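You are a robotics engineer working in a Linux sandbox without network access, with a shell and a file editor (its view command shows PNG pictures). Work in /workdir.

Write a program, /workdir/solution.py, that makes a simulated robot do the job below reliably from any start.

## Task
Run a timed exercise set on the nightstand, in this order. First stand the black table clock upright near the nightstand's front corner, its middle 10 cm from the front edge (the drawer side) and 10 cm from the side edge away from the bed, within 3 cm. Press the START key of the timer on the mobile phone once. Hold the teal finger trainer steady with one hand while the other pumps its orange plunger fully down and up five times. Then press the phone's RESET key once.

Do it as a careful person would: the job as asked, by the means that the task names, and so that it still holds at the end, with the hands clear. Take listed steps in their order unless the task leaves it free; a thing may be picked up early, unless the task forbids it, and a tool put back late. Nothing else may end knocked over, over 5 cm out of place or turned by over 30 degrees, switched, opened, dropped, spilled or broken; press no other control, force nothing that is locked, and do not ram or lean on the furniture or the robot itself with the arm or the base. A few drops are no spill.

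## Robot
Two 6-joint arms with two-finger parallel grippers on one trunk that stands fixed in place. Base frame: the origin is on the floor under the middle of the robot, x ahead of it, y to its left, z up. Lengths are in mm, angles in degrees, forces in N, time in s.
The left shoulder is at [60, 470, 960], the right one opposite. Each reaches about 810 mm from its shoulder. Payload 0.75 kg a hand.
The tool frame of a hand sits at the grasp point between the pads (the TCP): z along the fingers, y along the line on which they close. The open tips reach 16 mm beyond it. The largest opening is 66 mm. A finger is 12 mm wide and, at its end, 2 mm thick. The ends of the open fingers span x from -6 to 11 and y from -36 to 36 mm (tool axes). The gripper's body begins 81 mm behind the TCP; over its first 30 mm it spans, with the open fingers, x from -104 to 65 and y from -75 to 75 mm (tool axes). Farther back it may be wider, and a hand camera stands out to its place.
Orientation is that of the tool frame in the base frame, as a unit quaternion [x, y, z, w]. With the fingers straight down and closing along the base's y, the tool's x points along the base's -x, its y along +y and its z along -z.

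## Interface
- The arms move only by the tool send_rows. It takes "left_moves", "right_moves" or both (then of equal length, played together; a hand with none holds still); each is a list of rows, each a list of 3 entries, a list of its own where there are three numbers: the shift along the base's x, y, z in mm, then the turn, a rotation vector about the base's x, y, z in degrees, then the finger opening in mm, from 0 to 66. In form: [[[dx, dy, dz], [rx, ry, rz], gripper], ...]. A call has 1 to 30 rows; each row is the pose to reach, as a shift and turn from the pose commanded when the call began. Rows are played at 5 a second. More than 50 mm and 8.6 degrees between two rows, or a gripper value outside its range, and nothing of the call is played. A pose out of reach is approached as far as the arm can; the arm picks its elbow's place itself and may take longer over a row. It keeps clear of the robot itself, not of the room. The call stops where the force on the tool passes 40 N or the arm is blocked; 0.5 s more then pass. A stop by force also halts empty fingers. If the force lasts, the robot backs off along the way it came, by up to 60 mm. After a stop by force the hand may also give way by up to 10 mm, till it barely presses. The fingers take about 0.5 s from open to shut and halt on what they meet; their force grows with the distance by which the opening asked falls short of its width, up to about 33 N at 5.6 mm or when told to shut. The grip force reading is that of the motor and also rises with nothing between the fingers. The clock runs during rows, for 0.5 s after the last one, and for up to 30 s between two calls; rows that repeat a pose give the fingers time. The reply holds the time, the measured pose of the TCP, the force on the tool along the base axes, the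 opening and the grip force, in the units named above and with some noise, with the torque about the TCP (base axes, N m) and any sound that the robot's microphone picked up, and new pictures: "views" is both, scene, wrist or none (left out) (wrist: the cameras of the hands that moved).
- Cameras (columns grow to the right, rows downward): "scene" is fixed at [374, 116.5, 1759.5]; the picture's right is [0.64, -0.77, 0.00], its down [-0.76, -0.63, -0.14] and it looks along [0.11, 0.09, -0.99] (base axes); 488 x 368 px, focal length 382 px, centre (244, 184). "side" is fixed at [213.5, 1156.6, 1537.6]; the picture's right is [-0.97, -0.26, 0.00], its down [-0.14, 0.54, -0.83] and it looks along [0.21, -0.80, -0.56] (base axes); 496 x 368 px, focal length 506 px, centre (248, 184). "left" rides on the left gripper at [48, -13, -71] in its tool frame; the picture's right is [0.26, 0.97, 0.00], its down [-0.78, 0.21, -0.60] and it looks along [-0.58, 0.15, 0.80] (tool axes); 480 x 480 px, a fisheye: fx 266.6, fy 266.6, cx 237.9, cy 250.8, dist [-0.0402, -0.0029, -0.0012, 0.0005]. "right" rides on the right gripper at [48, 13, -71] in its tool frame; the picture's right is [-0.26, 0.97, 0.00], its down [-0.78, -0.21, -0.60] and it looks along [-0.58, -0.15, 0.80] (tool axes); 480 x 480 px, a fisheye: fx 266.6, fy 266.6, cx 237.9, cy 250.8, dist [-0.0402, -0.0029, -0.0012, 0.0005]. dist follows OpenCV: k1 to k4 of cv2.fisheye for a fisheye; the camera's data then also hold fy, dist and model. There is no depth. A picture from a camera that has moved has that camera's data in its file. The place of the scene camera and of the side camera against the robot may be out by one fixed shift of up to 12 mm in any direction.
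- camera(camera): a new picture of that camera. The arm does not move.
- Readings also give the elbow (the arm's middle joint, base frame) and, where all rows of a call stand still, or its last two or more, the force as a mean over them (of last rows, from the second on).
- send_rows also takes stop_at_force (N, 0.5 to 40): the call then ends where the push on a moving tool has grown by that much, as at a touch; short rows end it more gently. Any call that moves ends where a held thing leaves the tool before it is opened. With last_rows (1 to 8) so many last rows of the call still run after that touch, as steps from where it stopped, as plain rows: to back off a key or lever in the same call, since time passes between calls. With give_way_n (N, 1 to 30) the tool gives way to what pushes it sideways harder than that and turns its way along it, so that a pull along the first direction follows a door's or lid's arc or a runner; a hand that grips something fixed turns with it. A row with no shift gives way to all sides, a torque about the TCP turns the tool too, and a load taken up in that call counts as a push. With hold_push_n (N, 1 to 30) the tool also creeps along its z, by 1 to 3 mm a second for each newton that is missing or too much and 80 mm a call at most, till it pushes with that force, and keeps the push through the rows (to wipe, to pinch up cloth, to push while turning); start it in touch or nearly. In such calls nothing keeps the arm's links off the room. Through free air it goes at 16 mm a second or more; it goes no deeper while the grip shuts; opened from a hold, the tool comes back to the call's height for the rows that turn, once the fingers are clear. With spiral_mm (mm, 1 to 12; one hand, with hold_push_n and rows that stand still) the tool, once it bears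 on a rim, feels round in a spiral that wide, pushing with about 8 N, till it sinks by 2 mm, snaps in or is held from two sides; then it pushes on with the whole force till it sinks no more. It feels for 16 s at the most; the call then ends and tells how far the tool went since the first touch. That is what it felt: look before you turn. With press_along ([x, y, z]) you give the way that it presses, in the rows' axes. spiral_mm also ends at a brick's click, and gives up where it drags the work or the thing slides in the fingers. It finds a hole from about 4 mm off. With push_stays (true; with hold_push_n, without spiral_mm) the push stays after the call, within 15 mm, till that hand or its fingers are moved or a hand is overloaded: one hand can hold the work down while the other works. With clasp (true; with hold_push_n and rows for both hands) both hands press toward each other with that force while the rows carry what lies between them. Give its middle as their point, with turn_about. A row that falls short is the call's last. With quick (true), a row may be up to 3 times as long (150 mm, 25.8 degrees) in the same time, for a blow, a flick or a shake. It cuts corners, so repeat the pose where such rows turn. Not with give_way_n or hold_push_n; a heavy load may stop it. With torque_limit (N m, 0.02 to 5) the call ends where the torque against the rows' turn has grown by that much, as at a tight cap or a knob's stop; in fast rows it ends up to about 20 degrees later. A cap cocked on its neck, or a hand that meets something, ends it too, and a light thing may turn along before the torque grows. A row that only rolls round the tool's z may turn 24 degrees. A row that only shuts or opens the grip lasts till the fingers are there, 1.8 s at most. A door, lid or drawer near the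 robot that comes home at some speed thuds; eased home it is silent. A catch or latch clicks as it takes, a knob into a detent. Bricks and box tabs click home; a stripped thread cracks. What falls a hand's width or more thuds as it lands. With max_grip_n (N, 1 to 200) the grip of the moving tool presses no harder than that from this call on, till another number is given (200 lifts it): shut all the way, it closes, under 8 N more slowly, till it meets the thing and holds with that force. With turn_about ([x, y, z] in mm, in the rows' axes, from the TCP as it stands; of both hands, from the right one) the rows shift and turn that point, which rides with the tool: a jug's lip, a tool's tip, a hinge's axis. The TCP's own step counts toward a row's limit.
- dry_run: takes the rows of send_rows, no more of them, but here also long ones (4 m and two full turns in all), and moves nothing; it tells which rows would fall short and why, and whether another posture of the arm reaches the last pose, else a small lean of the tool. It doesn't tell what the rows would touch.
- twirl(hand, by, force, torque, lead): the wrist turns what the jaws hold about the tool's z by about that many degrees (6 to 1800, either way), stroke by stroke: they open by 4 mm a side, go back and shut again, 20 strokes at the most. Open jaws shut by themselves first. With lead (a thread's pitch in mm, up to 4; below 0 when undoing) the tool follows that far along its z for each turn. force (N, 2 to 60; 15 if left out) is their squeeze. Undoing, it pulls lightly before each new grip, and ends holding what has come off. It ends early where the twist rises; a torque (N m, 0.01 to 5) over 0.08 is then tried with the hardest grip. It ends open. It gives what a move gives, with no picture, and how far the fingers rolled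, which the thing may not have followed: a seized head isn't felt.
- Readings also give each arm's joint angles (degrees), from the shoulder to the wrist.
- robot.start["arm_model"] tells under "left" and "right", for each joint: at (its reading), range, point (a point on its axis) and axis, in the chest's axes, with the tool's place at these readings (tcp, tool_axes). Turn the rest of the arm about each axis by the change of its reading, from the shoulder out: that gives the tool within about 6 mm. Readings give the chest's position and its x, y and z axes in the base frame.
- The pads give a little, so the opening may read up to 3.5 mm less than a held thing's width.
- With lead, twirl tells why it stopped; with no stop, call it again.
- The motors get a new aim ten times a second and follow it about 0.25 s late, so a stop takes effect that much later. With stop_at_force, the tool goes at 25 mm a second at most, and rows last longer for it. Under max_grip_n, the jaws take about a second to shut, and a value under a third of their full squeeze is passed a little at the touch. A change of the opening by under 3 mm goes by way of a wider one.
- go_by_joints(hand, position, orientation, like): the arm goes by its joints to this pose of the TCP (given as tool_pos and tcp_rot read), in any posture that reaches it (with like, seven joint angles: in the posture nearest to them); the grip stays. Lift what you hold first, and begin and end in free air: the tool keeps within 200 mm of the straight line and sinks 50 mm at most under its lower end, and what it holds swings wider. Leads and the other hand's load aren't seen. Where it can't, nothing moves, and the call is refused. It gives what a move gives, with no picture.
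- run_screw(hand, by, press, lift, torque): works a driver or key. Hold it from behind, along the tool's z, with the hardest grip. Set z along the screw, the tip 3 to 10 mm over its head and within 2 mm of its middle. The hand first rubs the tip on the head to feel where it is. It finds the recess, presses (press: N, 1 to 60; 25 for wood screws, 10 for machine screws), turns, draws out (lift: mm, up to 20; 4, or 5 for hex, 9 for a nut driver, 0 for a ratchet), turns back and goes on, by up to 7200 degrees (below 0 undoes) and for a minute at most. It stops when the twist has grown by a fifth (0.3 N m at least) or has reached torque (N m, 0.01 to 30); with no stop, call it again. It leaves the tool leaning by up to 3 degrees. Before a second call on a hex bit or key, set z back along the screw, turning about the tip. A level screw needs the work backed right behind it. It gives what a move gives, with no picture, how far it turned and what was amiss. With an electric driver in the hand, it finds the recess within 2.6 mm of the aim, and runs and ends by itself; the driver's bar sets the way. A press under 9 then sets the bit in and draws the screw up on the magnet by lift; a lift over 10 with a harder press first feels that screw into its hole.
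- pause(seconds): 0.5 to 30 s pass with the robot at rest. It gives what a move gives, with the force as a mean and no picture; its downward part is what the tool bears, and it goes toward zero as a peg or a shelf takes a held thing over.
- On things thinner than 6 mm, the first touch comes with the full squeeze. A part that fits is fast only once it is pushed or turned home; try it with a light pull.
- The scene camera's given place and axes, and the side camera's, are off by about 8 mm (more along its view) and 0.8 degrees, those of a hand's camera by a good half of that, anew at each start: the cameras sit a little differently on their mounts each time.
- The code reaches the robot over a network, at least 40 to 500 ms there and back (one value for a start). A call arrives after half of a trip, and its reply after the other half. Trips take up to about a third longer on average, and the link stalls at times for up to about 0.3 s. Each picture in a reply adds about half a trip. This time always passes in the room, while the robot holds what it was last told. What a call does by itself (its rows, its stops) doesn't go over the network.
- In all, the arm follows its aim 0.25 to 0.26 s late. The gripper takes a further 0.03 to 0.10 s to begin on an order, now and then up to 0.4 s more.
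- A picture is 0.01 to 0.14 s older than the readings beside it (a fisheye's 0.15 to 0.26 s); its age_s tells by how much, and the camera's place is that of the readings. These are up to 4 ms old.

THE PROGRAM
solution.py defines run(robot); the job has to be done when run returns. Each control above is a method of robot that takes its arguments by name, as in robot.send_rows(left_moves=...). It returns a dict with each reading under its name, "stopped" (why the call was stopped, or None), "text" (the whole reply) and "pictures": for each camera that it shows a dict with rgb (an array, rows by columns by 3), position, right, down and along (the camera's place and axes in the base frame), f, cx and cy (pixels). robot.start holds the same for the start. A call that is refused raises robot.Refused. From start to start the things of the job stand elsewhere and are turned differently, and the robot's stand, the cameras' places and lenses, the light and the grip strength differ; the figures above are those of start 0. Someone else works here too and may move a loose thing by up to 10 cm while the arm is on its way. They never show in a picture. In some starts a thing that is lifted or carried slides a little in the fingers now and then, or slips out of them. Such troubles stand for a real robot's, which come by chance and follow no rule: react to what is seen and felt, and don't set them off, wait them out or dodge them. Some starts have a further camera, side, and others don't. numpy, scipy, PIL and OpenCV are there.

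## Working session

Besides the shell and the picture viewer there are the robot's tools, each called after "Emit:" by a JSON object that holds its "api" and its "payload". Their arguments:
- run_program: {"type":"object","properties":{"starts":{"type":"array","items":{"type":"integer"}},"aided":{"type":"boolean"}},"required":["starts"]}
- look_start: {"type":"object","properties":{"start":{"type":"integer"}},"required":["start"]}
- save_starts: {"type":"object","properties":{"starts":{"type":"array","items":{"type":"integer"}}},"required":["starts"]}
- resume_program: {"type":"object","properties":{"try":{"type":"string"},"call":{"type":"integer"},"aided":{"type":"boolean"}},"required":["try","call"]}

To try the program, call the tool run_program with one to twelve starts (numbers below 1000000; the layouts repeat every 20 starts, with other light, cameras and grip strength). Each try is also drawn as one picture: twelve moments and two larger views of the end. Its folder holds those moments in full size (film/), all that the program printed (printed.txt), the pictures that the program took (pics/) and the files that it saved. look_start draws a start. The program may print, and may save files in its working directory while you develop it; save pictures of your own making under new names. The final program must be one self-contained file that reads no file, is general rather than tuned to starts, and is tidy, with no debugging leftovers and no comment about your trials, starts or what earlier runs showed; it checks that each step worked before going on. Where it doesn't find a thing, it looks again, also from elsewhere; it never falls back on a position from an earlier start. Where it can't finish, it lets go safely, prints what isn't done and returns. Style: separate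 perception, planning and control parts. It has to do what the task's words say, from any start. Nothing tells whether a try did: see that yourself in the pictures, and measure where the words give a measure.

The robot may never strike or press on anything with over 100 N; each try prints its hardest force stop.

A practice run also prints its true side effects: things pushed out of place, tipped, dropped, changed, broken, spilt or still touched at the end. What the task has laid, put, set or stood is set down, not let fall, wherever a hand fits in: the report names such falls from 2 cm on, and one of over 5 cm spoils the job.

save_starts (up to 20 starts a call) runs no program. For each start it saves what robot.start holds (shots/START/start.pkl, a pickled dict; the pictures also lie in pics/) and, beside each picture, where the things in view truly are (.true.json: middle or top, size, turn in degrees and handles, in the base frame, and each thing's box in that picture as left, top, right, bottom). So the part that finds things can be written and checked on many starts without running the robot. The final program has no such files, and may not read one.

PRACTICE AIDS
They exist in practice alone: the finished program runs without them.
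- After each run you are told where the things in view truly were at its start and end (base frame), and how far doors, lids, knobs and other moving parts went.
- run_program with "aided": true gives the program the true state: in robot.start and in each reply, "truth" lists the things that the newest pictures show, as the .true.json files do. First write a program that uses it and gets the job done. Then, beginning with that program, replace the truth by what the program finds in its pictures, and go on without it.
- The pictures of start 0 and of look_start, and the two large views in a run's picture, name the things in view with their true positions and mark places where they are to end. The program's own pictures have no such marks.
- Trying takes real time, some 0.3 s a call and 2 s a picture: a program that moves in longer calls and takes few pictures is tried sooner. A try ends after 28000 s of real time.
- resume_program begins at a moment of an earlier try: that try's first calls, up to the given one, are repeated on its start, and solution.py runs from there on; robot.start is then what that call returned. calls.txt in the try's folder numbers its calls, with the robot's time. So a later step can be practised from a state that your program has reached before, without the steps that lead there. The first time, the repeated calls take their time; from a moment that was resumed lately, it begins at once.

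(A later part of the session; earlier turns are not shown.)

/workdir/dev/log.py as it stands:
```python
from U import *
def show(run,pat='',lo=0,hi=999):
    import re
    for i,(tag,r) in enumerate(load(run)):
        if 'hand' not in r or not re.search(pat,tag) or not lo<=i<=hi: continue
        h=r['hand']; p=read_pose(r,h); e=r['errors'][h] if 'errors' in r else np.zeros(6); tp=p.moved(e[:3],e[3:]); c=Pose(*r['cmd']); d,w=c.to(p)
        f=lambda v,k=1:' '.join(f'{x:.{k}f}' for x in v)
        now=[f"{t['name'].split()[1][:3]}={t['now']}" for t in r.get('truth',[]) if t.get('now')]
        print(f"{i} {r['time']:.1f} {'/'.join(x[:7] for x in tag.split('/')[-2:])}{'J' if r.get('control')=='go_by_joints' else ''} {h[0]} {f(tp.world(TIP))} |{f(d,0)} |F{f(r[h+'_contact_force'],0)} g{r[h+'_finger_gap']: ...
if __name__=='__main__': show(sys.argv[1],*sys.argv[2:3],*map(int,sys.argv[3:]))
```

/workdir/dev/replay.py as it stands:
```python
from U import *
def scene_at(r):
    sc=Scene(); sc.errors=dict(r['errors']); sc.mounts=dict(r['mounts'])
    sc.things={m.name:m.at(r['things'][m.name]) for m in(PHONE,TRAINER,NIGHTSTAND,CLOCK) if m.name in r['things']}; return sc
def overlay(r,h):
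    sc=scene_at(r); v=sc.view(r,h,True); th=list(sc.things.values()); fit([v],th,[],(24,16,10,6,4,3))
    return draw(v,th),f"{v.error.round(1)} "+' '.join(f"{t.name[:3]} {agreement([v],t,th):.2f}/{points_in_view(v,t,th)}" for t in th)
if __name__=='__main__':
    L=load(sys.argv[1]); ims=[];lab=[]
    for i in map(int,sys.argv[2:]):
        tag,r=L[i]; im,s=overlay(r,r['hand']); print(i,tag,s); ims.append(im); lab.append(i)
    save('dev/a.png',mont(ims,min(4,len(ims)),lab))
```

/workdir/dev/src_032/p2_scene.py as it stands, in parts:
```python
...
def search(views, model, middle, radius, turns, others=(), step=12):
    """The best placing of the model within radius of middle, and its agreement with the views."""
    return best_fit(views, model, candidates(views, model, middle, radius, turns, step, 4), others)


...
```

View /workdir/dev/a.png

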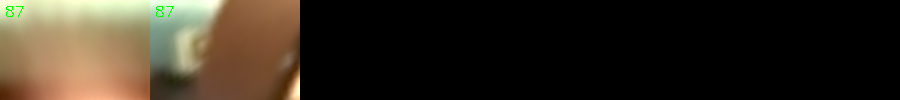

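Emit:
{"api": "run_program", "payload": {"starts": [88,89,90,91,92,93,94,95,96,97,98,99], "aided": true}}

```text
start 88: the program ran to its end; ended at 278 s after 147 calls; force stops 2, the hardest at 40 N; side effects: none; picture: runs/043_start88/film.png
truly, at the start (base frame, mm): table clock middle [537.0, -34.0, 802.0], turned -149.0 degrees; nightstand top top [523.0, 297.0, 735.0], turned -135.0 degrees; phone start key middle [565.0, 137.0, 745.0], slid to -0.0 (shut 0.0, open 1.0); finger press trainer middle [460.0, 62.0, 752.0], turned -76.0 degrees; trainer plunger middle [460.0, 62.0, 788.0], slid to -0.0 (shut 0.0, open 15.0); phone reset key middle [584.0, 157.0, 745.0], slid to -0.0 (shut 0.0, open 1.0); mobile phone middle [537.0, 184.0, 740.0], turned -45.0 degrees; bedside lamp switch middle [673.0, 232.0, 782.0], slid to -0.0 (shut 0.0, open 4.0); bedside lamp middle [764.0, 212.0, 1132.0], turned -135.0 degrees
truly, at the end (base frame, mm): table clock middle [371.0, 169.0, 802.0], turned -136.0 degrees; nightstand top top [523.0, 297.0, 735.0], turned -135.0 degrees; phone start key middle [565.0, 137.0, 745.0], slid to -0.0 (shut 0.0, open 1.0); finger press trainer middle [459.0, 63.0, 752.0], turned -76.0 degrees; trainer plunger middle [459.0, 63.0, 788.0], slid to -0.0 (shut 0.0, open 15.0); phone reset key middle [584.0, 157.0, 745.0], slid to -0.0 (shut 0.0, open 1.0); mobile phone middle [537.0, 184.0, 740.0], turned -45.0 degrees
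truly, parts that move: phone start key slides from 0 (shut) to 1 (open) mm: -0 at the start, -0 to 1 on the way, -0 at the end; trainer plunger slides from 0 (shut) to 15 (open) mm: -0 at the start, -0 to 15 on the way, -0 at the end; phone reset key slides from 0 (shut) to 1 (open) mm: -0 at the start, -0 to 1 on the way, -0 at the end; bedside lamp switch slides from 0 (shut) to 4 (open) mm: -0 at the start, -0 to -0 on the way, -0 at the end; top nightstand drawer slides from 0 (shut) to 330 (open) mm: 0 at the start, 0 to 0 on the way, 0 at the end
Setback: the clock slid by 87 mm in the fingers.
Setback: the clock slid by 63 mm in the fingers.

start 89: the program ran to its end; ended at 202 s after 111 calls; force stops 0; side effects: none; picture: runs/043_start89/film.png
truly, at the start (base frame, mm): table clock middle [543.0, -61.0, 802.0], turned -149.0 degrees; nightstand top top [559.0, 262.0, 735.0], turned -135.0 degrees; phone start key middle [600.0, 101.0, 745.0], slid to -0.0 (shut 0.0, open 1.0); finger press trainer middle [473.0, 15.0, 752.0], turned 152.0 degrees; trainer plunger middle [473.0, 15.0, 788.0], slid to -0.0 (shut 0.0, open 15.0); phone reset key middle [620.0, 121.0, 745.0], slid to -0.0 (shut 0.0, open 1.0); mobile phone middle [573.0, 148.0, 740.0], turned -45.0 degrees; bedside lamp switch middle [709.0, 197.0, 782.0], slid to -0.0 (shut 0.0, open 4.0)
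truly, at the end (base frame, mm): table clock middle [401.0, 135.0, 802.0], turned -138.0 degrees; nightstand top top [559.0, 262.0, 735.0], turned -135.0 degrees; phone start key middle [600.0, 102.0, 745.0], slid to -0.0 (shut 0.0, open 1.0); finger press trainer middle [473.0, 15.0, 752.0], turned 152.0 degrees; trainer plunger middle [473.0, 15.0, 788.0], slid to -0.0 (shut 0.0, open 15.0); phone reset key middle [620.0, 121.0, 745.0], slid to -0.0 (shut 0.0, open 1.0)
truly, parts that move: phone start key slides from 0 (shut) to 1 (open) mm: -0 at the start, -0 to 1 on the way, -0 at the end; trainer plunger slides from 0 (shut) to 15 (open) mm: -0 at the start, -0 to 15 on the way, -0 at the end; phone reset key slides from 0 (shut) to 1 (open) mm: -0 at the start, -0 to 1 on the way, -0 at the end; bedside lamp switch slides from 0 (shut) to 4 (open) mm: -0 at the start, -0 to -0 on the way, -0 at the end; top nightstand drawer slides from 0 (shut) to 330 (open) mm: 0 at the start, 0 to 0 on the way, 0 at the end

start 90: the program ran to its end; ended at 263 s after 145 calls; force stops 0; side effects: none; picture: runs/043_start90/film.png
truly, at the start (base frame, mm): table clock middle [556.0, -21.0, 802.0], turned -149.0 degrees; nightstand top top [523.0, 297.0, 735.0], turned -135.0 degrees; phone start key middle [565.0, 137.0, 745.0], slid to -0.0 (shut 0.0, open 1.0); finger press trainer middle [428.0, 62.0, 752.0], turned -42.0 degrees; trainer plunger middle [428.0, 62.0, 788.0], slid to -0.0 (shut 0.0, open 15.0); phone reset key middle [584.0, 157.0, 745.0], slid to -0.0 (shut 0.0, open 1.0); mobile phone middle [537.0, 184.0, 740.0], turned -45.0 degrees; bedside lamp switch middle [673.0, 232.0, 782.0], slid to -0.0 (shut 0.0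, open 4.0); bedside lamp middle [764.0, 212.0, 1132.0], turned -135.0 degrees; top nightstand drawer middle [586.0, 253.0, 600.0], slid to 0.0 (shut 0.0, open 330.0)
truly, at the end (base frame, mm): table clock middle [362.0, 167.0, 802.0], turned -135.0 degrees; nightstand top top [523.0, 297.0, 735.0], turned -135.0 degrees; phone start key middle [565.0, 137.0, 745.0], slid to -0.0 (shut 0.0, open 1.0); finger press trainer middle [428.0, 62.0, 752.0], turned -42.0 degrees; trainer plunger middle [428.0, 62.0, 788.0], slid to -0.0 (shut 0.0, open 15.0); phone reset key middle [585.0, 156.0, 745.0], slid to -0.0 (shut 0.0, open 1.0); mobile phone middle [538.0, 184.0, 740.0], turned -45.0 degrees
truly, parts that move: phone start key slides from 0 (shut) to 1 (open) mm: -0 at the start, -0 to 0.9 on the way, -0 at the end; trainer plunger slides from 0 (shut) to 15 (open) mm: -0 at the start, -0 to 15 on the way, -0 at the end; phone reset key slides from 0 (shut) to 1 (open) mm: -0 at the start, -0 to 0.6 on the way, -0 at the end; bedside lamp switch slides from 0 (shut) to 4 (open) mm: -0 at the start, -0 to -0 on the way, -0 at the end; top nightstand drawer slides from 0 (shut) to 330 (open) mm: 0 at the start, 0 to 0 on the way, 0 at the end

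start 91: the program ran to its end; ended at 230 s after 113 calls; force stops 0; side effects: none; picture: runs/043_start91/film.png
truly, at the start (base frame, mm): table clock middle [513.0, 23.0, 802.0], turned -149.0 degrees; nightstand top top [488.0, 332.0, 735.0], turned -135.0 degrees; phone start key middle [529.0, 172.0, 745.0], slid to -0.0 (shut 0.0, open 1.0); finger press trainer middle [409.0, 82.0, 752.0], turned 132.0 degrees; trainer plunger middle [409.0, 82.0, 788.0], slid to -0.0 (shut 0.0, open 15.0); phone reset key middle [549.0, 192.0, 745.0], slid to -0.0 (shut 0.0, open 1.0); mobile phone middle [502.0, 219.0, 740.0], turned -45.0 degrees; bedside lamp switch middle [638.0, 267.0, 782.0], slid to -0.0 (shut 0.0, open 4.0); bedside lamp middle [728.0, 248.0, 1132.0], turned -135.0 degrees
truly, at the end (base frame, mm): table clock middle [331.0, 203.0, 802.0], turned -132.0 degrees; nightstand top top [488.0, 332.0, 735.0], turned -135.0 degrees; phone start key middle [529.0, 172.0, 745.0], slid to -0.0 (shut 0.0, open 1.0); finger press trainer middle [408.0, 82.0, 752.0], turned 132.0 degrees; trainer plunger middle [408.0, 82.0, 788.0], slid to -0.0 (shut 0.0, open 15.0); phone reset key middle [549.0, 192.0, 745.0], slid to -0.0 (shut 0.0, open 1.0); mobile phone middle [502.0, 219.0, 740.0], turned -45.0 degrees
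truly, parts that move: phone start key slides from 0 (shut) to 1 (open) mm: -0 at the start, -0 to 1 on the way, -0 at the end; trainer plunger slides from 0 (shut) to 15 (open) mm: -0 at the start, -0 to 15 on the way, -0 at the end; phone reset key slides from 0 (shut) to 1 (open) mm: -0 at the start, -0 to 1 on the way, -0 at the end; bedside lamp switch slides from 0 (shut) to 4 (open) mm: -0 at the start, -0 to -0 on the way, -0 at the end; top nightstand drawer slides from 0 (shut) to 330 (open) mm: 0 at the start, 0 to 0 on the way, 0 at the end

start 92: the program ran to its end; ended at 216 s after 110 calls; force stops 0; side effects: none; picture: runs/043_start92/film.png
truly, at the start (base frame, mm): table clock middle [511.0, -18.0, 802.0], turned -149.0 degrees; nightstand top top [523.0, 297.0, 735.0], turned -135.0 degrees; phone start key middle [565.0, 137.0, 745.0], slid to -0.0 (shut 0.0, open 1.0); finger press trainer middle [460.0, 78.0, 752.0], turned -135.0 degrees; trainer plunger middle [460.0, 78.0, 788.0], slid to -0.0 (shut 0.0, open 15.0); phone reset key middle [584.0, 157.0, 745.0], slid to -0.0 (shut 0.0, open 1.0); mobile phone middle [537.0, 184.0, 740.0], turned -45.0 degrees; bedside lamp switch middle [673.0, 232.0, 782.0], slid to -0.0 (shut 0.0, open 4.0); bedside lamp middle [764.0, 212.0, 1132.0], turned -135.0 degrees
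truly, at the end (base frame, mm): table clock middle [366.0, 159.0, 802.0], turned -137.0 degrees; nightstand top top [523.0, 297.0, 735.0], turned -135.0 degrees; phone start key middle [564.0, 137.0, 745.0], slid to -0.0 (shut 0.0, open 1.0); finger press trainer middle [460.0, 78.0, 752.0], turned -135.0 degrees; trainer plunger middle [460.0, 78.0, 788.0], slid to -0.0 (shut 0.0, open 15.0); phone reset key middle [584.0, 157.0, 745.0], slid to -0.0 (shut 0.0, open 1.0); mobile phone middle [537.0, 184.0, 740.0], turned -45.0 degrees
truly, parts that move: phone start key slides from 0 (shut) to 1 (open) mm: -0 at the start, -0 to 1 on the way, -0 at the end; trainer plunger slides from 0 (shut) to 15 (open) mm: -0 at the start, -0 to 15 on the way, -0 at the end; phone reset key slides from 0 (shut) to 1 (open) mm: -0 at the start, -0 to 1 on the way, -0 at the end; bedside lamp switch slides from 0 (shut) to 4 (open) mm: -0 at the start, -0 to -0 on the way, -0 at the end; top nightstand drawer slides from 0 (shut) to 330 (open) mm: 0 at the start, 0 to 0 on the way, 0 at the end

start 93: the program ran to its end; ended at 188 s after 109 calls; force stops 0; side effects: none; picture: runs/043_start93/film.png
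truly, at the start (base frame, mm): table clock middle [518.0, 22.0, 802.0], turned -149.0 degrees; nightstand top top [488.0, 332.0, 735.0], turned -135.0 degrees; phone start key middle [529.0, 172.0, 745.0], slid to -0.0 (shut 0.0, open 1.0); finger press trainer middle [450.0, 115.0, 752.0], turned 49.0 degrees; trainer plunger middle [450.0, 115.0, 788.0], slid to -0.0 (shut 0.0, open 15.0); mobile phone middle [502.0, 219.0, 740.0], turned -45.0 degrees; bedside lamp switch middle [638.0, 267.0, 782.0], slid to -0.0 (shut 0.0, open 4.0); bedside lamp middle [728.0, 247.0, 1132.0], turned -135.0 degrees; top nightstand drawer middle [551.0, 288.0, 600.0], slid to 0.0 (shut 0.0, open 330.0)
truly, at the end (base frame, mm): table clock middle [333.0, 201.0, 802.0], turned -132.0 degrees; nightstand top top [488.0, 332.0, 735.0], turned -135.0 degrees; phone start key middle [529.0, 172.0, 745.0], slid to -0.0 (shut 0.0, open 1.0); finger press trainer middle [450.0, 115.0, 752.0], turned 49.0 degrees; trainer plunger middle [450.0, 115.0, 788.0], slid to -0.0 (shut 0.0, open 15.0); phone reset key middle [549.0, 192.0, 745.0], slid to -0.0 (shut 0.0, open 1.0); mobile phone middle [502.0, 219.0, 740.0], turned -45.0 degrees
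truly, parts that move: phone start key slides from 0 (shut) to 1 (open) mm: -0 at the start, -0 to 1 on the way, -0 at the end; trainer plunger slides from 0 (shut) to 15 (open) mm: -0 at the start, -0 to 15 on the way, -0 at the end; bedside lamp switch slides from 0 (shut) to 4 (open) mm: -0 at the start, -0 to -0 on the way, -0 at the end; top nightstand drawer slides from 0 (shut) to 330 (open) mm: 0 at the start, 0 to 0 on the way, 0 at the end; phone reset key slides from 0 (shut) to 1 (open) mm: -0 at the start, -0 to 1 on the way, -0 at the end

start 94: the program ran to its end; ended at 226 s after 114 calls; force stops 0; side effects: none; picture: runs/043_start94/film.png
truly, at the start (base frame, mm): table clock middle [515.0, -60.0, 802.0], turned -149.0 degrees; nightstand top top [523.0, 297.0, 735.0], turned -135.0 degrees; phone start key middle [565.0, 137.0, 745.0], slid to -0.0 (shut 0.0, open 1.0); finger press trainer middle [478.0, 85.0, 752.0], turned -92.0 degrees; trainer plunger middle [478.0, 85.0, 788.0], slid to -0.0 (shut 0.0, open 15.0); phone reset key middle [584.0, 157.0, 745.0], slid to -0.0 (shut 0.0, open 1.0); mobile phone middle [537.0, 184.0, 740.0], turned -45.0 degrees; bedside lamp switch middle [673.0, 232.0, 782.0], slid to -0.0 (shut 0.0, open 4.0); bedside lamp middle [764.0, 212.0, 1132.0], turned -135.0 degrees
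truly, at the end (base frame, mm): table clock middle [362.0, 170.0, 802.0], turned -133.0 degrees; nightstand top top [523.0, 297.0, 735.0], turned -135.0 degrees; phone start key middle [564.0, 137.0, 745.0], slid to -0.0 (shut 0.0, open 1.0); finger press trainer middle [478.0, 85.0, 752.0], turned -92.0 degrees; trainer plunger middle [478.0, 85.0, 788.0], slid to -0.0 (shut 0.0, open 15.0); phone reset key middle [584.0, 157.0, 745.0], slid to -0.0 (shut 0.0, open 1.0); mobile phone middle [537.0, 184.0, 740.0], turned -45.0 degrees
truly, parts that move: phone start key slides from 0 (shut) to 1 (open) mm: -0 at the start, -0 to 1 on the way, -0 at the end; trainer plunger slides from 0 (shut) to 15 (open) mm: -0 at the start, -0 to 15 on the way, -0 at the end; phone reset key slides from 0 (shut) to 1 (open) mm: -0 at the start, -0 to 1 on the way, -0 at the end; bedside lamp switch slides from 0 (shut) to 4 (open) mm: -0 at the start, -0 to -0 on the way, -0 at the end; top nightstand drawer slides from 0 (shut) to 330 (open) mm: 0 at the start, 0 to 0 on the way, 0 at the end

start 95: the program ran to its end; ended at 210 s after 109 calls; force stops 0; side effects: none; picture: runs/043_start95/film.png
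truly, at the start (base frame, mm): table clock middle [556.0, 8.0, 802.0], turned -149.0 degrees; nightstand top top [523.0, 297.0, 735.0], turned -135.0 degrees; phone start key middle [565.0, 137.0, 745.0], slid to -0.0 (shut 0.0, open 1.0); finger press trainer middle [460.0, 50.0, 752.0], turned -34.0 degrees; trainer plunger middle [460.0, 50.0, 788.0], slid to -0.0 (shut 0.0, open 15.0); phone reset key middle [584.0, 157.0, 745.0], slid to -0.0 (shut 0.0, open 1.0); bedside lamp switch middle [673.0, 232.0, 782.0], slid to -0.0 (shut 0.0, open 4.0); mobile phone middle [537.0, 184.0, 740.0], turned -45.0 degrees; bedside lamp middle [764.0, 212.0, 1132.0], turned -135.0 degrees; top nightstand drawer middle [586.0, 253.0, 600.0], slid to 0.0 (shut 0.0, open 330.0)
truly, at the end (base frame, mm): table clock middle [365.0, 167.0, 802.0], turned -138.0 degrees; nightstand top top [523.0, 297.0, 735.0], turned -135.0 degrees; phone start key middle [565.0, 137.0, 745.0], slid to -0.0 (shut 0.0, open 1.0); finger press trainer middle [460.0, 50.0, 752.0], turned -34.0 degrees; trainer plunger middle [460.0, 50.0, 788.0], slid to -0.0 (shut 0.0, open 15.0); phone reset key middle [584.0, 157.0, 745.0], slid to -0.0 (shut 0.0, open 1.0)
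truly, parts that move: phone start key slides from 0 (shut) to 1 (open) mm: -0 at the start, -0 to 1 on the way, -0 at the end; trainer plunger slides from 0 (shut) to 15 (open) mm: -0 at the start, -0 to 15 on the way, -0 at the end; phone reset key slides from 0 (shut) to 1 (open) mm: -0 at the start, -0 to 1 on the way, -0 at the end; bedside lamp switch slides from 0 (shut) to 4 (open) mm: -0 at the start, -0 to -0 on the way, -0 at the end; top nightstand drawer slides from 0 (shut) to 330 (open) mm: 0 at the start, 0 to 0 on the way, 0 at the end

start 96: the program ran to its end; ended at 176 s after 104 calls; force stops 0; side effects: none; picture: runs/043_start96/film.png
truly, at the start (base frame, mm): table clock middle [541.0, -83.0, 802.0], turned -149.0 degrees; nightstand top top [559.0, 262.0, 735.0], turned -135.0 degrees; phone start key middle [600.0, 102.0, 745.0], slid to -0.0 (shut 0.0, open 1.0); finger press trainer middle [475.0, -20.0, 752.0], turned -44.0 degrees; trainer plunger middle [475.0, -20.0, 788.0], slid to -0.0 (shut 0.0, open 15.0); phone reset key middle [620.0, 121.0, 745.0], slid to -0.0 (shut 0.0, open 1.0); mobile phone middle [573.0, 149.0, 740.0], turned -45.0 degrees
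truly, at the end (base frame, mm): table clock middle [405.0, 137.0, 802.0], turned -139.0 degrees; nightstand top top [559.0, 262.0, 735.0], turned -135.0 degrees; phone start key middle [600.0, 102.0, 745.0], slid to -0.0 (shut 0.0, open 1.0); finger press trainer middle [475.0, -20.0, 752.0], turned -44.0 degrees; trainer plunger middle [475.0, -20.0, 788.0], slid to -0.0 (shut 0.0, open 15.0); phone reset key middle [620.0, 121.0, 745.0], slid to -0.0 (shut 0.0, open 1.0)
truly, parts that move: phone start key slides from 0 (shut) to 1 (open) mm: -0 at the start, -0 to 1 on the way, -0 at the end; trainer plunger slides from 0 (shut) to 15 (open) mm: -0 at the start, -0 to 15 on the way, -0 at the end; phone reset key slides from 0 (shut) to 1 (open) mm: -0 at the start, -0 to 1 on the way, -0 at the end; bedside lamp switch slides from 0 (shut) to 4 (open) mm: -0 at the start, -0 to -0 on the way, -0 at the end; top nightstand drawer slides from 0 (shut) to 330 (open) mm: 0 at the start, 0 to 0 on the way, 0 at the end

start 97: the program ran to its end; ended at 218 s after 113 calls; force stops 0; side effects: none; picture: runs/043_start97/film.png
truly, at the start (base frame, mm): table clock middle [515.0, -8.0, 802.0], turned -149.0 degrees; nightstand top top [523.0, 297.0, 735.0], turned -135.0 degrees; phone start key middle [565.0, 137.0, 745.0], slid to -0.0 (shut 0.0, open 1.0); finger press trainer middle [477.0, 100.0, 752.0], turned 133.0 degrees; trainer plunger middle [477.0, 100.0, 788.0], slid to -0.0 (shut 0.0, open 15.0); phone reset key middle [584.0, 157.0, 745.0], slid to -0.0 (shut 0.0, open 1.0); mobile phone middle [537.0, 184.0, 740.0], turned -45.0 degrees; bedside lamp switch middle [673.0, 232.0, 782.0], slid to -0.0 (shut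 0.0, open 4.0); bedside lamp middle [764.0, 212.0, 1132.0], turned -135.0 degrees; top nightstand drawer middle [586.0, 253.0, 600.0], slid to 0.0 (shut 0.0, open 330.0)
truly, at the end (base frame, mm): table clock middle [362.0, 161.0, 802.0], turned -135.0 degrees; nightstand top top [523.0, 297.0, 735.0], turned -135.0 degrees; phone start key middle [564.0, 137.0, 745.0], slid to -0.0 (shut 0.0, open 1.0); finger press trainer middle [477.0, 100.0, 752.0], turned 133.0 degrees; trainer plunger middle [477.0, 100.0, 788.0], slid to -0.0 (shut 0.0, open 15.0); phone reset key middle [584.0, 157.0, 745.0], slid to -0.0 (shut 0.0, open 1.0)
truly, parts that move: phone start key slides from 0 (shut) to 1 (open) mm: -0 at the start, -0 to 1 on the way, -0 at the end; trainer plunger slides from 0 (shut) to 15 (open) mm: -0 at the start, -0 to 15 on the way, -0 at the end; phone reset key slides from 0 (shut) to 1 (open) mm: -0 at the start, -0 to 1 on the way, -0 at the end; bedside lamp switch slides from 0 (shut) to 4 (open) mm: -0 at the start, -0 to -0 on the way, -0 at the end; top nightstand drawer slides from 0 (shut) to 330 (open) mm: 0 at the start, 0 to 0 on the way, 0 at the end

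start 98: the program ran to its end; ended at 208 s after 111 calls; force stops 0; side effects: none; picture: runs/043_start98/film.png
truly, at the start (base frame, mm): table clock middle [554.0, -87.0, 802.0], turned -149.0 degrees; nightstand top top [559.0, 262.0, 735.0], turned -135.0 degrees; phone start key middle [600.0, 102.0, 745.0], slid to -0.0 (shut 0.0, open 1.0); finger press trainer middle [515.0, 56.0, 752.0], turned -39.0 degrees; trainer plunger middle [515.0, 56.0, 788.0], slid to -0.0 (shut 0.0, open 15.0); phone reset key middle [620.0, 121.0, 745.0], slid to -0.0 (shut 0.0, open 1.0); mobile phone middle [573.0, 149.0, 740.0], turned -45.0 degrees; bedside lamp switch middle [708.0, 197.0, 782.0], slid to -0.0 (shut 0.0, open 4.0); bedside lamp middle [799.0, 177.0, 1132.0], turned -135.0 degrees
truly, at the end (base frame, mm): table clock middle [402.0, 128.0, 802.0], turned -141.0 degrees; nightstand top top [559.0, 262.0, 735.0], turned -135.0 degrees; phone start key middle [600.0, 101.0, 745.0], slid to -0.0 (shut 0.0, open 1.0); finger press trainer middle [516.0, 57.0, 752.0], turned -39.0 degrees; trainer plunger middle [516.0, 57.0, 788.0], slid to -0.0 (shut 0.0, open 15.0); phone reset key middle [620.0, 121.0, 745.0], slid to -0.0 (shut 0.0, open 1.0)
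truly, parts that move: phone start key slides from 0 (shut) to 1 (open) mm: -0 at the start, -0 to 1 on the way, -0 at the end; trainer plunger slides from 0 (shut) to 15 (open) mm: -0 at the start, -0 to 15 on the way, -0 at the end; phone reset key slides from 0 (shut) to 1 (open) mm: -0 at the start, -0 to 1 on the way, -0 at the end; bedside lamp switch slides from 0 (shut) to 4 (open) mm: -0 at the start, -0 to -0 on the way, -0 at the end; top nightstand drawer slides from 0 (shut) to 330 (open) mm: 0 at the start, 0 to 0 on the way, 0 at the end

start 99: the program ran to its end; ended at 244 s after 123 calls; force stops 0; side effects: none; picture: runs/043_start99/film.png
truly, at the start (base frame, mm): table clock middle [524.0, -42.0, 802.0], turned -149.0 degrees; nightstand top top [488.0, 262.0, 735.0], turned -135.0 degrees; phone start key middle [529.0, 102.0, 745.0], slid to -0.0 (shut 0.0, open 1.0); finger press trainer middle [437.0, 21.0, 752.0], turned 56.0 degrees; trainer plunger middle [437.0, 21.0, 788.0], slid to -0.0 (shut 0.0, open 15.0); phone reset key middle [549.0, 121.0, 745.0], slid to -0.0 (shut 0.0, open 1.0); mobile phone middle [502.0, 149.0, 740.0], turned -45.0 degrees; bedside lamp switch middle [638.0, 197.0, 782.0], slid to -0.0 (shut 0.0, open 4.0); bedside lamp middle [728.0, 177.0, 1132.0], turned -135.0 degrees; top nightstand drawer middle [551.0, 218.0, 600.0], slid to 0.0 (shut 0.0, open 330.0)
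truly, at the end (base frame, mm): table clock middle [325.0, 130.0, 802.0], turned -125.0 degrees; nightstand top top [488.0, 262.0, 735.0], turned -135.0 degrees; phone start key middle [529.0, 102.0, 745.0], slid to -0.0 (shut 0.0, open 1.0); finger press trainer middle [437.0, 21.0, 752.0], turned 56.0 degrees; trainer plunger middle [437.0, 21.0, 788.0], slid to -0.0 (shut 0.0, open 15.0); phone reset key middle [549.0, 121.0, 745.0], slid to -0.0 (shut 0.0, open 1.0); mobile phone middle [502.0, 149.0, 740.0], turned -45.0 degrees
truly, parts that move: phone start key slides from 0 (shut) to 1 (open) mm: -0 at the start, -0 to 1 on the way, -0 at the end; trainer plunger slides from 0 (shut) to 15 (open) mm: -0 at the start, -0 to 15 on the way, -0 at the end; phone reset key slides from 0 (shut) to 1 (open) mm: -0 at the start, -0 to 0.9 on the way, -0 at the end; bedside lamp switch slides from 0 (shut) to 4 (open) mm: -0 at the start, -0 to -0 on the way, -0 at the end; top nightstand drawer slides from 0 (shut) to 330 (open) mm: 0 at the start, 0 to 0 on the way, 0 at the end
```

```bash
cd /workdir; python dev/rep.py 043 | cut -c1-220; python dev/log.py 043_start90/ | cut -c1-150 | tail -100
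```

```text
043_start88/ maxF 35@lift 
  START clicks 1+0 park 3.0 at[-2.7  0.8 -0.9] 21s nudges 0 sunk 0.4 key 0.7->1.0 bar False 
  RESET clicks 1+0 park 1.7 at[-1.9  0.7 -0.7] 11s nudges 0 sunk 0.3 key 0.7->1.0 bar True 
  pump 12.3 14.4 15 -0 15 -0 15 -0 15 -0 15 -0 bottom 783.4 holdFz 10..13 z 769 done 36s 
  ! 59 rry_clock/move_loaded/<lambda> stopped in row 3 (right hand): the force on the tool passed its limit at 40 N (t None  
  ! 61 rry_clock/move_loaded/<lambda> stopped in row 4 (right hand): the force on the tool passed its limit at 40 N (t None 
043_start89/ maxF 27@exerc 
  START clicks 1+0 park 2.5 at[-3.2 -1.9 -1.1] 13s nudges 0 sunk 0.4 key 0.8->1.0 bar False 
  RESET clicks 1+0 park 2.7 at[-3.5 -0.2 -0.8] 18s nudges 0 sunk 0.4 key 0.7->1.0 bar True 
  pump 10.7 13.5 15 15 -0 15 -0 15 -0 15 -0 15 -0 bottom 783.6 holdFz 12..16 z 769 done 38s
043_start90/ maxF 26@pump 
  START clicks 1+0 park 2.2 at[-1.  -0.8 -0.4] 32s nudges 0 sunk 0.2 key 0.6->0.9 bar False 
  RESET clicks 1+0 park 4.6 at[-6.3  1.2 -1.1] 56s nudges 4 sunk -0.1 key 0.6->0.6 bar True 
  pump 15 15 -0 15 -0 15 -0 15 -0 15 -0 bottom 784.8 holdFz 12..14 z 769 done 35s
043_start91/ maxF 28@pump 
  START clicks 1+0 park 2.6 at[-2.3  1.7 -0.2] 16s nudges 0 sunk 0.5 key 0.7->1.0 bar False 
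  RESET clicks 1+0 park 4.3 at[-3.9 -0.6 -0.1] 24s nudges 0 sunk 0.4 key 0.6->1.0 bar True 
  pump 14.3 15 15 -0 15 -0 15 -0 15 -0 15 -0 bottom 784.0 holdFz 12..14 z 769 done 40s
043_start92/ maxF 29@exerc 
  START clicks 1+0 park 4.0 at[-0.7 -0.1 -0.9] 20s nudges 0 sunk 0.4 key 0.7->1.0 bar False 
  RESET clicks 1+0 park 2.3 at[-3.1  2.8 -0.6] 18s nudges 0 sunk 0.6 key 0.6->1.0 bar True 
  pump 13.3 15 15 -0 15 -0 15 -0 15 -0 15 -0 bottom 783.3 holdFz 12..14 z 769 done 39s
043_start93/ maxF 25@pump 
  START clicks 1+0 park 0.8 at[-1.3 -0.7 -0.1] 7s nudges 0 sunk 0.5 key 0.6->1.0 bar False 
  RESET clicks 1+0 park 4.1 at[-1.1 -1.1  0. ] 25s nudges 0 sunk 0.4 key 0.7->1.0 bar True 
  pump 14.9 15 -0 15 -0 15 -0 15 -0 15 -0 bottom 785.0 holdFz 10..13 z 768 done 33s
043_start94/ maxF 24@aim 
  START clicks 1+0 park 2.1 at[-2.3 -1.3 -0.6] 20s nudges 0 sunk 0.3 key 0.7->1.0 bar False 
  RESET clicks 1+0 park 3.3 at[-2.4  1.1 -0.7] 20s nudges 0 sunk 0.1 key 0.7->1.0 bar True 
  pump 12.7 15 15 -0 14.8 -0 15 -0 15 -0 15 -0 bottom 783.7 holdFz 10..13 z 770 done 38s
043_start95/ maxF 25@pump 
  START clicks 1+0 park 2.9 at[-2.4  0.8 -0.8] 16s nudges 0 sunk 0.3 key 0.7->1.0 bar None 
  RESET clicks 1+0 park 1.4 at[-4.  -1.2 -0.5] 8s nudges 0 sunk 0.3 key 0.8->1.0 bar True 
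  pump 13.3 15 15 -0 14.9 -0 15 -0 15 -0 15 -0 bottom 783.4 holdFz 12..15 z 770 done 39s
043_start96/ maxF 28@exerc 
  START clicks 1+0 park 2.5 at[-2.6 -2.2 -0.9] 14s nudges 0 sunk 0.4 key 0.7->1.0 bar False 
  RESET clicks 1+0 park 3.2 at[-2.   1.2 -0.5] 5s nudges 0 sunk 0.3 key 0.7->1.0 bar True 
  pump 12.8 15 15 -0 14.9 -0 13.5 15 15 -0 15 -0 15 -0 bottom 783.8 holdFz 14..16 z 769 done 37s
043_start97/ maxF 26@pump 
  START clicks 1+0 park 2.4 at[-3.2 -1.2 -0.3] 17s nudges 0 sunk 0.4 key 0.7->1.0 bar False 
  RESET clicks 1+0 park 3.4 at[-3.5  0.6 -0.5] 12s nudges 0 sunk 0.4 key 0.7->1.0 bar True 
  pump 13.2 15 15 -0 15 -0 15 -0 15 -0 15 -0 bottom 783.7 holdFz 12..13 z 769 done 40s
043_start98/ maxF 34@hold_ 
  START clicks 1+0 park 4.0 at[-2.9 -1.8 -0.2] 19s nudges 0 sunk 0.3 key 0.8->1.0 bar False 
  RESET clicks 1+0 park 0.4 at[-1.2  1.6 -0.6] 13s nudges 0 sunk 0.4 key 0.8->1.0 bar True 
  pump 11.4 15 15 -0 14.2 15 15 -0 15 -0 15 -0 15 -0 bottom 783.9 holdFz 14..17 z 770 done 42s
043_start99/ maxF 29@pump 
  START clicks 1+0 park 3.7 at[-0.9 -0.1 -0.2] 22s nudges 0 sunk 0.5 key 0.7->1.0 bar False 
  RESET clicks 1+0 park 3.9 at[-3.3  1.5 -0.7] 30s nudges 0 sunk 0.2 key 0.7->0.9 bar True 
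  pump 14.5 15 15 -0 15 -0 15 -0 15 -0 15 -0 bottom 784.1 holdFz 11..14 z 768 done 41s
41 84.6 prepare/hover r 390.3 65.5 818.5 |-3 -4 -9 |F-7 -11 6 g0    P
42 86.4 aim/steer r 393.3 68.6 818.0 |-2 -4 -9 |F-7 -13 5 g0    P
43 89.3 hover/travelJ l 510.2 176.8 942.0 |-4 4 -9 |F-14 10 -2 g66    
44 90.8 hover/travel l 511.3 176.1 942.0 |-3 3 -9 |F-8 7 1 g0    P
45 92.8 press_k/hover l 552.3 152.9 830.9 |-5 8 -8 |F-16 12 2 g0    P
46 94.4 press_k/hover l 564.5 142.6 777.9 |-7 6 -9 |F-17 13 5 g0    P
47 95.8 aim/steer l 571.5 137.9 777.2 |-5 5 -9 |F-19 14 4 g0    P
48 97.2 aim/steer l 571.4 137.7 777.1 |-3 4 -9 |F3 -1 3 g0    P
49 98.7 aim/steer l 569.5 138.4 774.9 |-3 4 -11 |F10 -6 2 g0    P
50 100.1 press_k/creep l 566.2 139.9 762.7 |-2 3 -4 |F2 -1 5 g0    
51 101.1 press_k/creep l 561.3 143.1 748.7 |-3 3 -6 |F-13 10 4 g0    
52 103.0 creep/wait l 561.4 143.0 748.6 |-3 3 -6 |F-12 8 4 g0    
53 104.8 creep/wait l 561.4 142.9 748.5 |-3 3 -6 |F-10 8 3 g0    
54 106.7 creep/wait l 561.5 142.9 748.4 |-3 3 -6 |F-10 6 3 g0    
55 108.5 creep/wait l 561.5 142.8 748.2 |-3 3 -6 |F-8 6 3 g0    
56 110.4 creep/wait l 561.3 142.8 748.1 |-3 3 -6 |F-7 6 2 g0    
57 112.2 creep/wait l 561.3 142.8 747.9 |-3 3 -7 |F-7 5 2 g0    
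58 114.1 creep/wait l 561.2 142.8 747.6 |-3 3 -7 |F-6 4 3 g0    
59 115.9 creep/wait l 561.6 142.8 747.2 |-3 3 -7 |F-5 4 3 g0    
60 117.8 creep/wait l 561.5 142.8 747.0 |-3 3 -7 |F-5 4 3 g0    
61 119.6 creep/wait l 561.5 142.8 746.8 |-3 3 -8 |F-4 4 2 g0    
62 121.5 creep/wait l 561.2 142.7 746.7 |-3 3 -8 |F-5 3 3 g0    
63 123.3 creep/wait l 561.3 142.7 746.6 |-3 3 -8 |F-5 4 3 g0  sta=0.1   
64 125.2 creep/wait l 561.3 142.7 746.5 |-3 3 -8 |F-3 2 3 g0  sta=0.2   
65 127.0 creep/wait l 561.3 142.7 746.3 |-3 3 -8 |F-4 2 3 g0  sta=0.3   
66 128.9 creep/wait l 561.3 142.7 746.2 |-3 3 -8 |F-3 1 4 g0  sta=0.4   
67 130.7 creep/wait l 560.9 142.8 746.2 |-3 3 -8 |F-3 2 2 g0  sta=0.5   
68 132.6 creep/wait l 560.9 142.8 746.1 |-3 3 -8 |F-2 2 3 g0 click sta=0.6   
69 138.8 creep/wait l 560.9 142.8 745.9 |-3 3 -9 |F-2 2 2 g0  sta=0.9   
70 140.3 lift/swing l 571.2 135.1 783.2 |-7 5 -31 |F20 -14 -7 g0    P
72 143.6 hold_tr/bear r 390.7 57.8 768.5 |3 2 13 |F-3 -10 16 g0    
73 145.3 travel/withdra l 538.2 155.1 926.0 |2 -2 -25 |F16 -11 -2 g0    
74 146.8 hover/travelJ l 436.0 81.2 942.2 |-1 3 -8 |F-18 16 -5 g0    
75 147.8 hover/travel l 435.9 81.0 942.4 |-1 3 -8 |F-17 16 -5 g0    P
76 149.9 exercis/hover l 431.9 63.8 834.7 |-1 3 -4 |F4 -4 6 g0    P
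77 151.7 exercis/pump l 423.7 68.1 784.9 |6 -6 19 |F8 -8 22 g0  plu=15.0   
78 152.8 pump/sink l 423.8 68.2 784.9 |8 -7 25 |F-11 12 20 g0  plu=15.0   
79 154.4 lift/swing l 427.8 64.3 815.8 |-7 7 -31 |F-0 -0 -8 g0    
80 156.1 exercis/pump l 423.8 68.5 784.9 |7 -6 22 |F-4 2 19 g0  plu=15.0   
81 157.7 lift/swing l 429.0 64.6 817.3 |-6 8 -29 |F2 -4 -7 g0    
82 159.3 exercis/pump l 424.7 68.9 784.8 |8 -6 22 |F6 -6 23 g0  plu=15.0   
83 161.0 lift/swing l 429.5 64.6 814.7 |-5 8 -32 |F-3 2 -9 g0    
84 162.6 exercis/pump l 425.6 67.7 785.2 |8 -7 23 |F11 -8 20 g0  plu=15.0   
85 164.3 lift/swing l 429.3 63.0 813.7 |-6 6 -33 |F-2 2 -9 g0    
86 166.0 exercis/pump l 426.0 66.4 784.9 |9 -8 22 |F6 -7 20 g0  plu=15.0   
87 167.7 lift/swing l 431.1 63.2 814.0 |-4 6 -33 |F-2 2 -8 g0    
88 169.2 exercis/withdra l 437.0 71.5 918.7 |-2 -0 -32 |F-2 2 -9 g0    
89 171.4 travel/withdra r 289.6 -14.1 918.4 |0 -0 -18 |F5 12 -6 g0    
90 174.0 exercis/travelJ r 333.7 -84.7 1036.6 |-1 3 -23 |F0 1 -8 g0    
91 175.1 exercis/travel r 334.3 -85.0 1039.5 |-0 2 -20 |F1 0 -6 g0    
92 176.9 hover/travelJ l 532.8 189.2 926.5 |-1 -1 -24 |F19 -11 -1 g0    
93 178.0 hover/travel l 533.5 191.3 926.8 |-1 1 -24 |F16 -8 -0 g0    P
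94 180.0 press_k/hover l 570.7 169.5 827.3 |-6 4 -12 |F-16 11 3 g0    P
95 181.6 press_k/hover l 585.1 159.3 775.4 |-6 3 -11 |F-18 11 6 g0    P
96 183.0 aim/steer l 589.3 155.7 776.1 |-6 2 -10 |F-21 12 3 g0    P
97 184.4 aim/steer l 589.6 155.9 776.3 |-5 1 -10 |F-6 2 3 g0    P
98 185.8 aim/steer l 589.5 156.3 775.7 |-4 -1 -11 |F9 -6 2 g0    P
99 187.2 aim/steer l 586.5 159.1 771.3 |-5 1 -15 |F11 -8 0 g0    P
100 188.6 press_k/creep l 583.5 161.3 760.7 |-4 1 -9 |F-18 10 4 g0    
101 189.7 press_k/creep l 580.8 162.9 754.3 |-2 -1 -5 |F5 -4 6 g0    
102 190.7 press_k/creep l 579.1 164.1 751.1 |-3 -0 -3 |F6 -4 5 g0    
103 192.6 creep/wait l 578.4 164.6 750.3 |-3 0 -4 |F4 -3 5 g0    
104 194.4 creep/wait l 578.0 164.8 749.6 |-4 1 -5 |F3 -2 5 g0    
105 196.3 creep/wait l 578.1 165.1 748.8 |-4 1 -6 |F-3 1 5 g0    
106 198.1 creep/wait l 578.1 165.3 748.4 |-4 1 -6 |F-6 4 4 g0    
107 200.0 creep/wait l 578.1 165.5 748.2 |-4 1 -6 |F-7 4 4 g0    
108 201.8 creep/wait l 578.1 165.7 747.9 |-4 1 -7 |F-6 4 4 g0    
109 203.7 creep/wait l 577.8 165.8 747.5 |-4 1 -7 |F-6 3 3 g0    
110 205.5 creep/wait l 577.8 165.9 747.2 |-4 2 -7 |F-5 3 3 g0    
111 207.4 creep/wait l 577.6 166.1 746.9 |-4 2 -8 |F-5 2 3 g0    
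112 209.2 creep/wait l 577.6 166.2 746.6 |-4 2 -8 |F-5 3 3 g0    
113 211.1 creep/wait l 577.5 166.3 746.3 |-4 2 -8 |F-5 2 3 g0    
114 212.9 creep/wait l 577.5 166.3 746.1 |-4 2 -8 |F-5 2 3 g0  res=0.1   
115 214.8 creep/wait l 577.5 166.4 746.0 |-4 2 -9 |F-5 2 4 g0  res=0.3   
116 216.6 creep/wait l 577.5 166.4 745.8 |-4 2 -9 |F-3 2 4 g0  res=0.4   
117 218.4 creep/wait l 577.4 166.4 745.6 |-4 2 -9 |F-2 1 3 g0  res=0.5   
118 220.3 creep/wait l 577.4 166.4 745.5 |-4 2 -9 |F-3 2 3 g0  res=0.6   
119 222.1 creep/wait l 577.4 166.4 745.4 |-4 2 -9 |F-4 2 3 g0  res=0.6   
120 224.0 creep/wait l 577.5 166.4 745.4 |-4 2 -9 |F-2 2 4 g0  res=0.6   
121 225.8 creep/wait l 577.5 166.4 745.4 |-4 2 -9 |F-2 1 4 g0  res=0.6   
122 226.9 creep/swing l 577.5 166.4 745.5 |-4 2 -8 |F-13 9 4 g0  res=0.6   
123 228.7 creep/wait l 577.5 166.4 745.5 |-4 2 -8 |F-11 7 4 g0  res=0.6   
124 230.6 creep/wait l 577.5 166.4 745.5 |-4 2 -8 |F-10 6 4 g0  res=0.5   
125 232.4 creep/wait l 577.6 166.4 745.4 |-4 2 -8 |F-9 6 4 g0  res=0.5   
126 233.5 creep/swing l 577.6 166.4 745.4 |-3 2 -6 |F-2 1 6 g0  res=0.6   
127 235.3 creep/wait l 577.7 166.4 745.4 |-3 2 -6 |F-2 0 6 g0  res=0.6   
128 237.2 creep/wait l 577.8 166.4 745.4 |-3 2 -6 |F-3 1 6 g0  res=0.6   
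129 239.0 creep/wait l 577.8 166.3 745.4 |-3 1 -6 |F-2 0 6 g0  res=0.6   
130 240.1 creep/swing l 577.9 166.3 745.4 |-2 1 -5 |F2 -2 6 g0  res=0.6   
131 241.9 creep/wait l 578.0 166.1 745.4 |-2 1 -5 |F0 -1 7 g0  res=0.6   
132 243.8 creep/wait l 578.0 166.0 745.5 |-2 1 -5 |F1 -0 8 g0  res=0.6   
133 245.6 creep/wait l 578.1 166.0 745.5 |-2 1 -5 |F1 -0 7 g0  res=0.6   
134 246.7 creep/swing l 578.1 166.0 745.4 |-2 1 -3 |F-12 7 5 g0 click res=0.6   
135 252.9 creep/wait l 578.1 166.0 745.5 |-2 1 -3 |F-8 5 6 g0  res=0.6   
136 254.4 lift/swing l 586.9 160.2 781.6 |-9 4 -33 |F9 -5 -8 g0    P
137 256.2 travel/withdra l 551.4 179.4 924.4 |1 -1 -27 |F18 -11 -2 g0    
138 258.3 look_ar/travelJ l 292.5 369.3 1046.4 |2 0 -3 |F10 -4 6 g0    
139 260.0 look_ar/travel l 291.2 369.8 1046.2 |1 1 -3 |F10 0 7 g66    
140 260.8 look_ar/travelJ r 335.0 -86.7 1048.8 |0 0 -10 |F1 1 0 g0    
141 262.5 look_ar/travel r 334.7 -86.5 1048.9 |0 0 -10 |F-2 -0 -2 g66    
```

```bash
cd /workdir && cat dev/rep.py; for r in 029 030 031 032 037 043; do python dev/rep.py $r; done > dev/allrep.txt 2>&1; grep -E "START|RESET" dev/allrep.txt | python -c "
import sys,re,numpy as np
A=[]
for l in sys.stdin:
    m=re.search(r'clicks (\d+)\+(\d+) park (\S+) at\[\s*(\S+)\s+(\S+)\s+(\S+?)\s*\] (\d+)s nudges (\d+) sunk (\S+) key (\S+)->(\S+)',l)
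    if m: A.append([float(x) for x in m.groups()])
A=np.array(A); print(len(A)); print(A.mean(0).round(2)); print(A.std(0).round(2))
o=np.argsort(A[:,3]); np.set_printoptions(suppress=True,linewidth=150); print(A[o[:10]]); print(A[o[-10:]])
print(A[A[:,10]<0.95]); print(A[A[:,7]>0])
"
```

```text
from replay import *
import re
def now(r,name):
    v=[t['now'] for t in r.get('truth',[]) if name in t['name']]; return v[0] if v else None
def tip(r,h):
    e=r['errors'][h]; return read_pose(r,h).moved(e[:3],e[3:]).world(TIP)
def report(run):
    L=load(run); out=[run]; first=None
    F=max((np.linalg.norm(r[h+'_contact_force']),t.split('/')[-2:]) for t,r in L for h in HANDS)
    out.append(f"maxF {F[0]:.0f}@{F[1][0][:5]}")
    runs=[]
    for i,(t,r) in enumerate(L):
        if 'creep' in t:
            if 'creep' not in L[i-1][0]: runs.append([])
            runs[-1].append(i)
    for idx in runs:
        waits=[i for i in idx if 'wait' in L[i][0]]
        if not waits: out.append('\n  key: no wait'); continue
        ck=[i for i in idx if 'click' in str(L[i][1].get('heard'))]; j=idx[-1]+1
        while 'lift' in L[j+1][0]: j+=1
        n=sum(str(L[i][1].get('heard')).count('click') for i in idx); m=sum(str(L[i][1].get('heard')).count('click') for i in range(idx[-1]+1,j+1))
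        r=L[ck[0] if ck else idx[-1]][1]; ph=PHONE.at(r['things']['phone']); p=ph.local(tip(r,'left')); key='START' if p[1]<0 else 'RESET'
        nudges=sum('swing' in L[i][0] for i in idx if i>waits[0])
        sc=scene_at(L[j][1]); ok=sc.track(L[j][1],'left','phone'); full=sc.timer_is_full(L[j][1],'left')
        if key=='START' and first is None: first=r['time']
        e=L[idx[-1]][1]
        out.append(f"\n  {key} clicks {n}+{m} park {tip(L[waits[0]-1][1],'left')[2]-746.5:.1f} at{(p-KEYS[key]-(0,0,1)).round(1)} {r['time']-L[waits[0]-1][1]['time']:.0f}s nudges {nudges} sunk {tip(r,'left')[2]-tip(e,'left')[2]:.1f} key {now(r,key.lower())}->{now(e,key.lower())} bar {full}{'' if ok else ' UNTRACKED'}")
    P=[(t,r) for t,r in L if 'pump' in t]
    if P:
        seq=[now(r,'plunger') for t,r in P]
        out.append(f"\n  pump {' '.join('%g'%round(s,1) if s is not None else '%.0f'%tip(r,'left')[2] for s,(t,r) in zip(seq,P))} bottom {min(tip(r,'left')[2] for t,r in P):.1f} holdFz {min(r['right_contact_force'][2] for t,r in P):.0f}..{max(r['right_contact_force'][2] for t,r in P):.0f} z {tip(P[-1][1],'right')[2]:.0f} done {P[-1][1]['time']-(first or 0):.0f}s")
    for i,(t,r) in enumerate(L):
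        if r.get('stopped') or 'out of reach' in r['text'] or (r.get('heard') and 'creep' not in t and 'press_key/lift' not in t): out.append(f"\n  ! {i} {t[-30:]} {str(r.get('stopped'))[:80]} {r.get('heard')} {'REACH' if 'out of reach' in r['text'] else ''}")
    print(*out)
if __name__=='__main__':
    for a in sys.argv[1:]:
        for d in sorted(glob.glob(f'runs/{a}*')): report(d[5:]+'/')
123
[ 1.    0.02  2.56 -2.37  0.04 -0.32 16.54  0.07  0.38  0.68  0.99]
[0.   0.13 1.2  1.1  1.13 0.55 7.58 0.41 0.14 0.07 0.06]
[[ 1.   0.   4.6 -6.3  1.2 -1.1 56.   4.  -0.1  0.6  0.6]
 [ 1.   0.   3.4 -4.6  1.4 -0.2 14.   0.   0.4  0.7  1. ]
 [ 1.   0.   4.1 -4.4  0.7 -0.2 23.   0.   0.1  0.6  0.9]
 [ 1.   0.   3.7 -4.4  0.3 -0.  19.   0.   0.3  0.7  1. ]
 [ 1.   0.   0.5 -4.4  0.1 -0.3  8.   0.   0.5  0.7  1. ]
 [ 1.   0.   4.6 -4.3  1.4  0.1 16.   0.   0.5  0.6  1. ]
 [ 1.   0.   2.7 -4.3  0.4  0.  17.   0.   0.4  0.6  1. ]
 [ 1.   0.   2.9 -4.1  0.3 -0.7 24.   0.   0.4  0.6  1. ]
 [ 1.   0.   1.9 -4.1  1.7 -1.  19.   0.   0.1  0.7  1. ]
 [ 1.   0.  -0.1 -4.   2.1 -0.1  0.   0.   0.1  0.9  0.7]]
[[ 1.   0.   1.9 -0.8 -1.2 -0.1 16.   0.   0.4  0.6  1. ]
 [ 1.   0.   2.1 -0.8 -0.6  0.2  9.   0.   0.3  0.7  1. ]
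 [ 1.   0.  -0.  -0.7  1.1 -0.   6.   1.   0.7  0.7  1. ]
 [ 1.   0.   4.  -0.7 -0.1 -0.9 20.   0.   0.4  0.7  1. ]
 [ 1.   0.   1.8 -0.7 -0.2 -0.8 18.   0.   0.4  0.6  1. ]
 [ 1.   0.   2.6 -0.4 -0.4  0.2 26.   0.   0.1  0.7  1. ]
 [ 1.   0.   4.2 -0.4 -0.9  4.2  0.   0.   0.4  1.   1. ]
 [ 1.   0.   3.8 -0.4  0.  -0.1 21.   0.   0.6  0.6  1. ]
 [ 1.   0.   2.7 -0.3 -1.1 -0.6 22.   0.   0.7  0.6  1. ]
 [ 1.   0.   3.6 -0.3  0.6 -0.1 28.   0.   0.3  0.7  1. ]]
[[ 1.   0.  -0.1 -4.   2.1 -0.1  0.   0.   0.1  0.9  0.7]
 [ 1.   0.   4.1 -4.4  0.7 -0.2 23.   0.   0.1  0.6  0.9]
 [ 1.   0.   2.8 -3.3  1.2 -0.1 27.   0.   0.3  0.6  0.8]
 [ 1.   0.   0.6 -3.  -0.7 -1.5 20.   0.   0.3  0.6  0.9]
 [ 1.   0.   3.4 -2.  -0.  -0.1 20.   0.   0.1  0.6  0.9]
 [ 1.   0.   3.3 -2.3  1.9  0.1 24.   0.   0.4  0.6  0.9]
 [ 1.   0.   4.4 -1.4  1.1 -0.2 42.   0.   0.2  0.6  0.8]
 [ 1.   0.   4.5 -2.4 -1.7 -0.9 30.   0.   0.3  0.6  0.9]
 [ 1.   0.   2.2 -1.  -0.8 -0.4 32.   0.   0.2  0.6  0.9]
 [ 1.   0.   4.6 -6.3  1.2 -1.1 56.   4.  -0.1  0.6  0.6]
 [ 1.   0.   3.9 -3.3  1.5 -0.7 30.   0.   0.2  0.7  0.9]]
[[ 1.   0.   0.3 -2.6  0.3 -0.2  8.   1.   0.6  0.8  1. ]
 [ 1.   0.   0.4 -3.2 -1.4 -0.8 12.   1.   0.3  0.8  1. ]
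 [ 1.   0.  -0.  -0.7  1.1 -0.   6.   1.   0.7  0.7  1. ]
 [ 1.   0.  -0.3 -3.4  2.1 -0.6 12.   1.   0.5  0.6  1. ]
 [ 1.   0.   0.1 -2.4  1.4 -0.7 12.   1.   0.7  0.7  1. ]
 [ 1.   0.   4.6 -6.3  1.2 -1.1 56.   4.  -0.1  0.6  0.6]]
```

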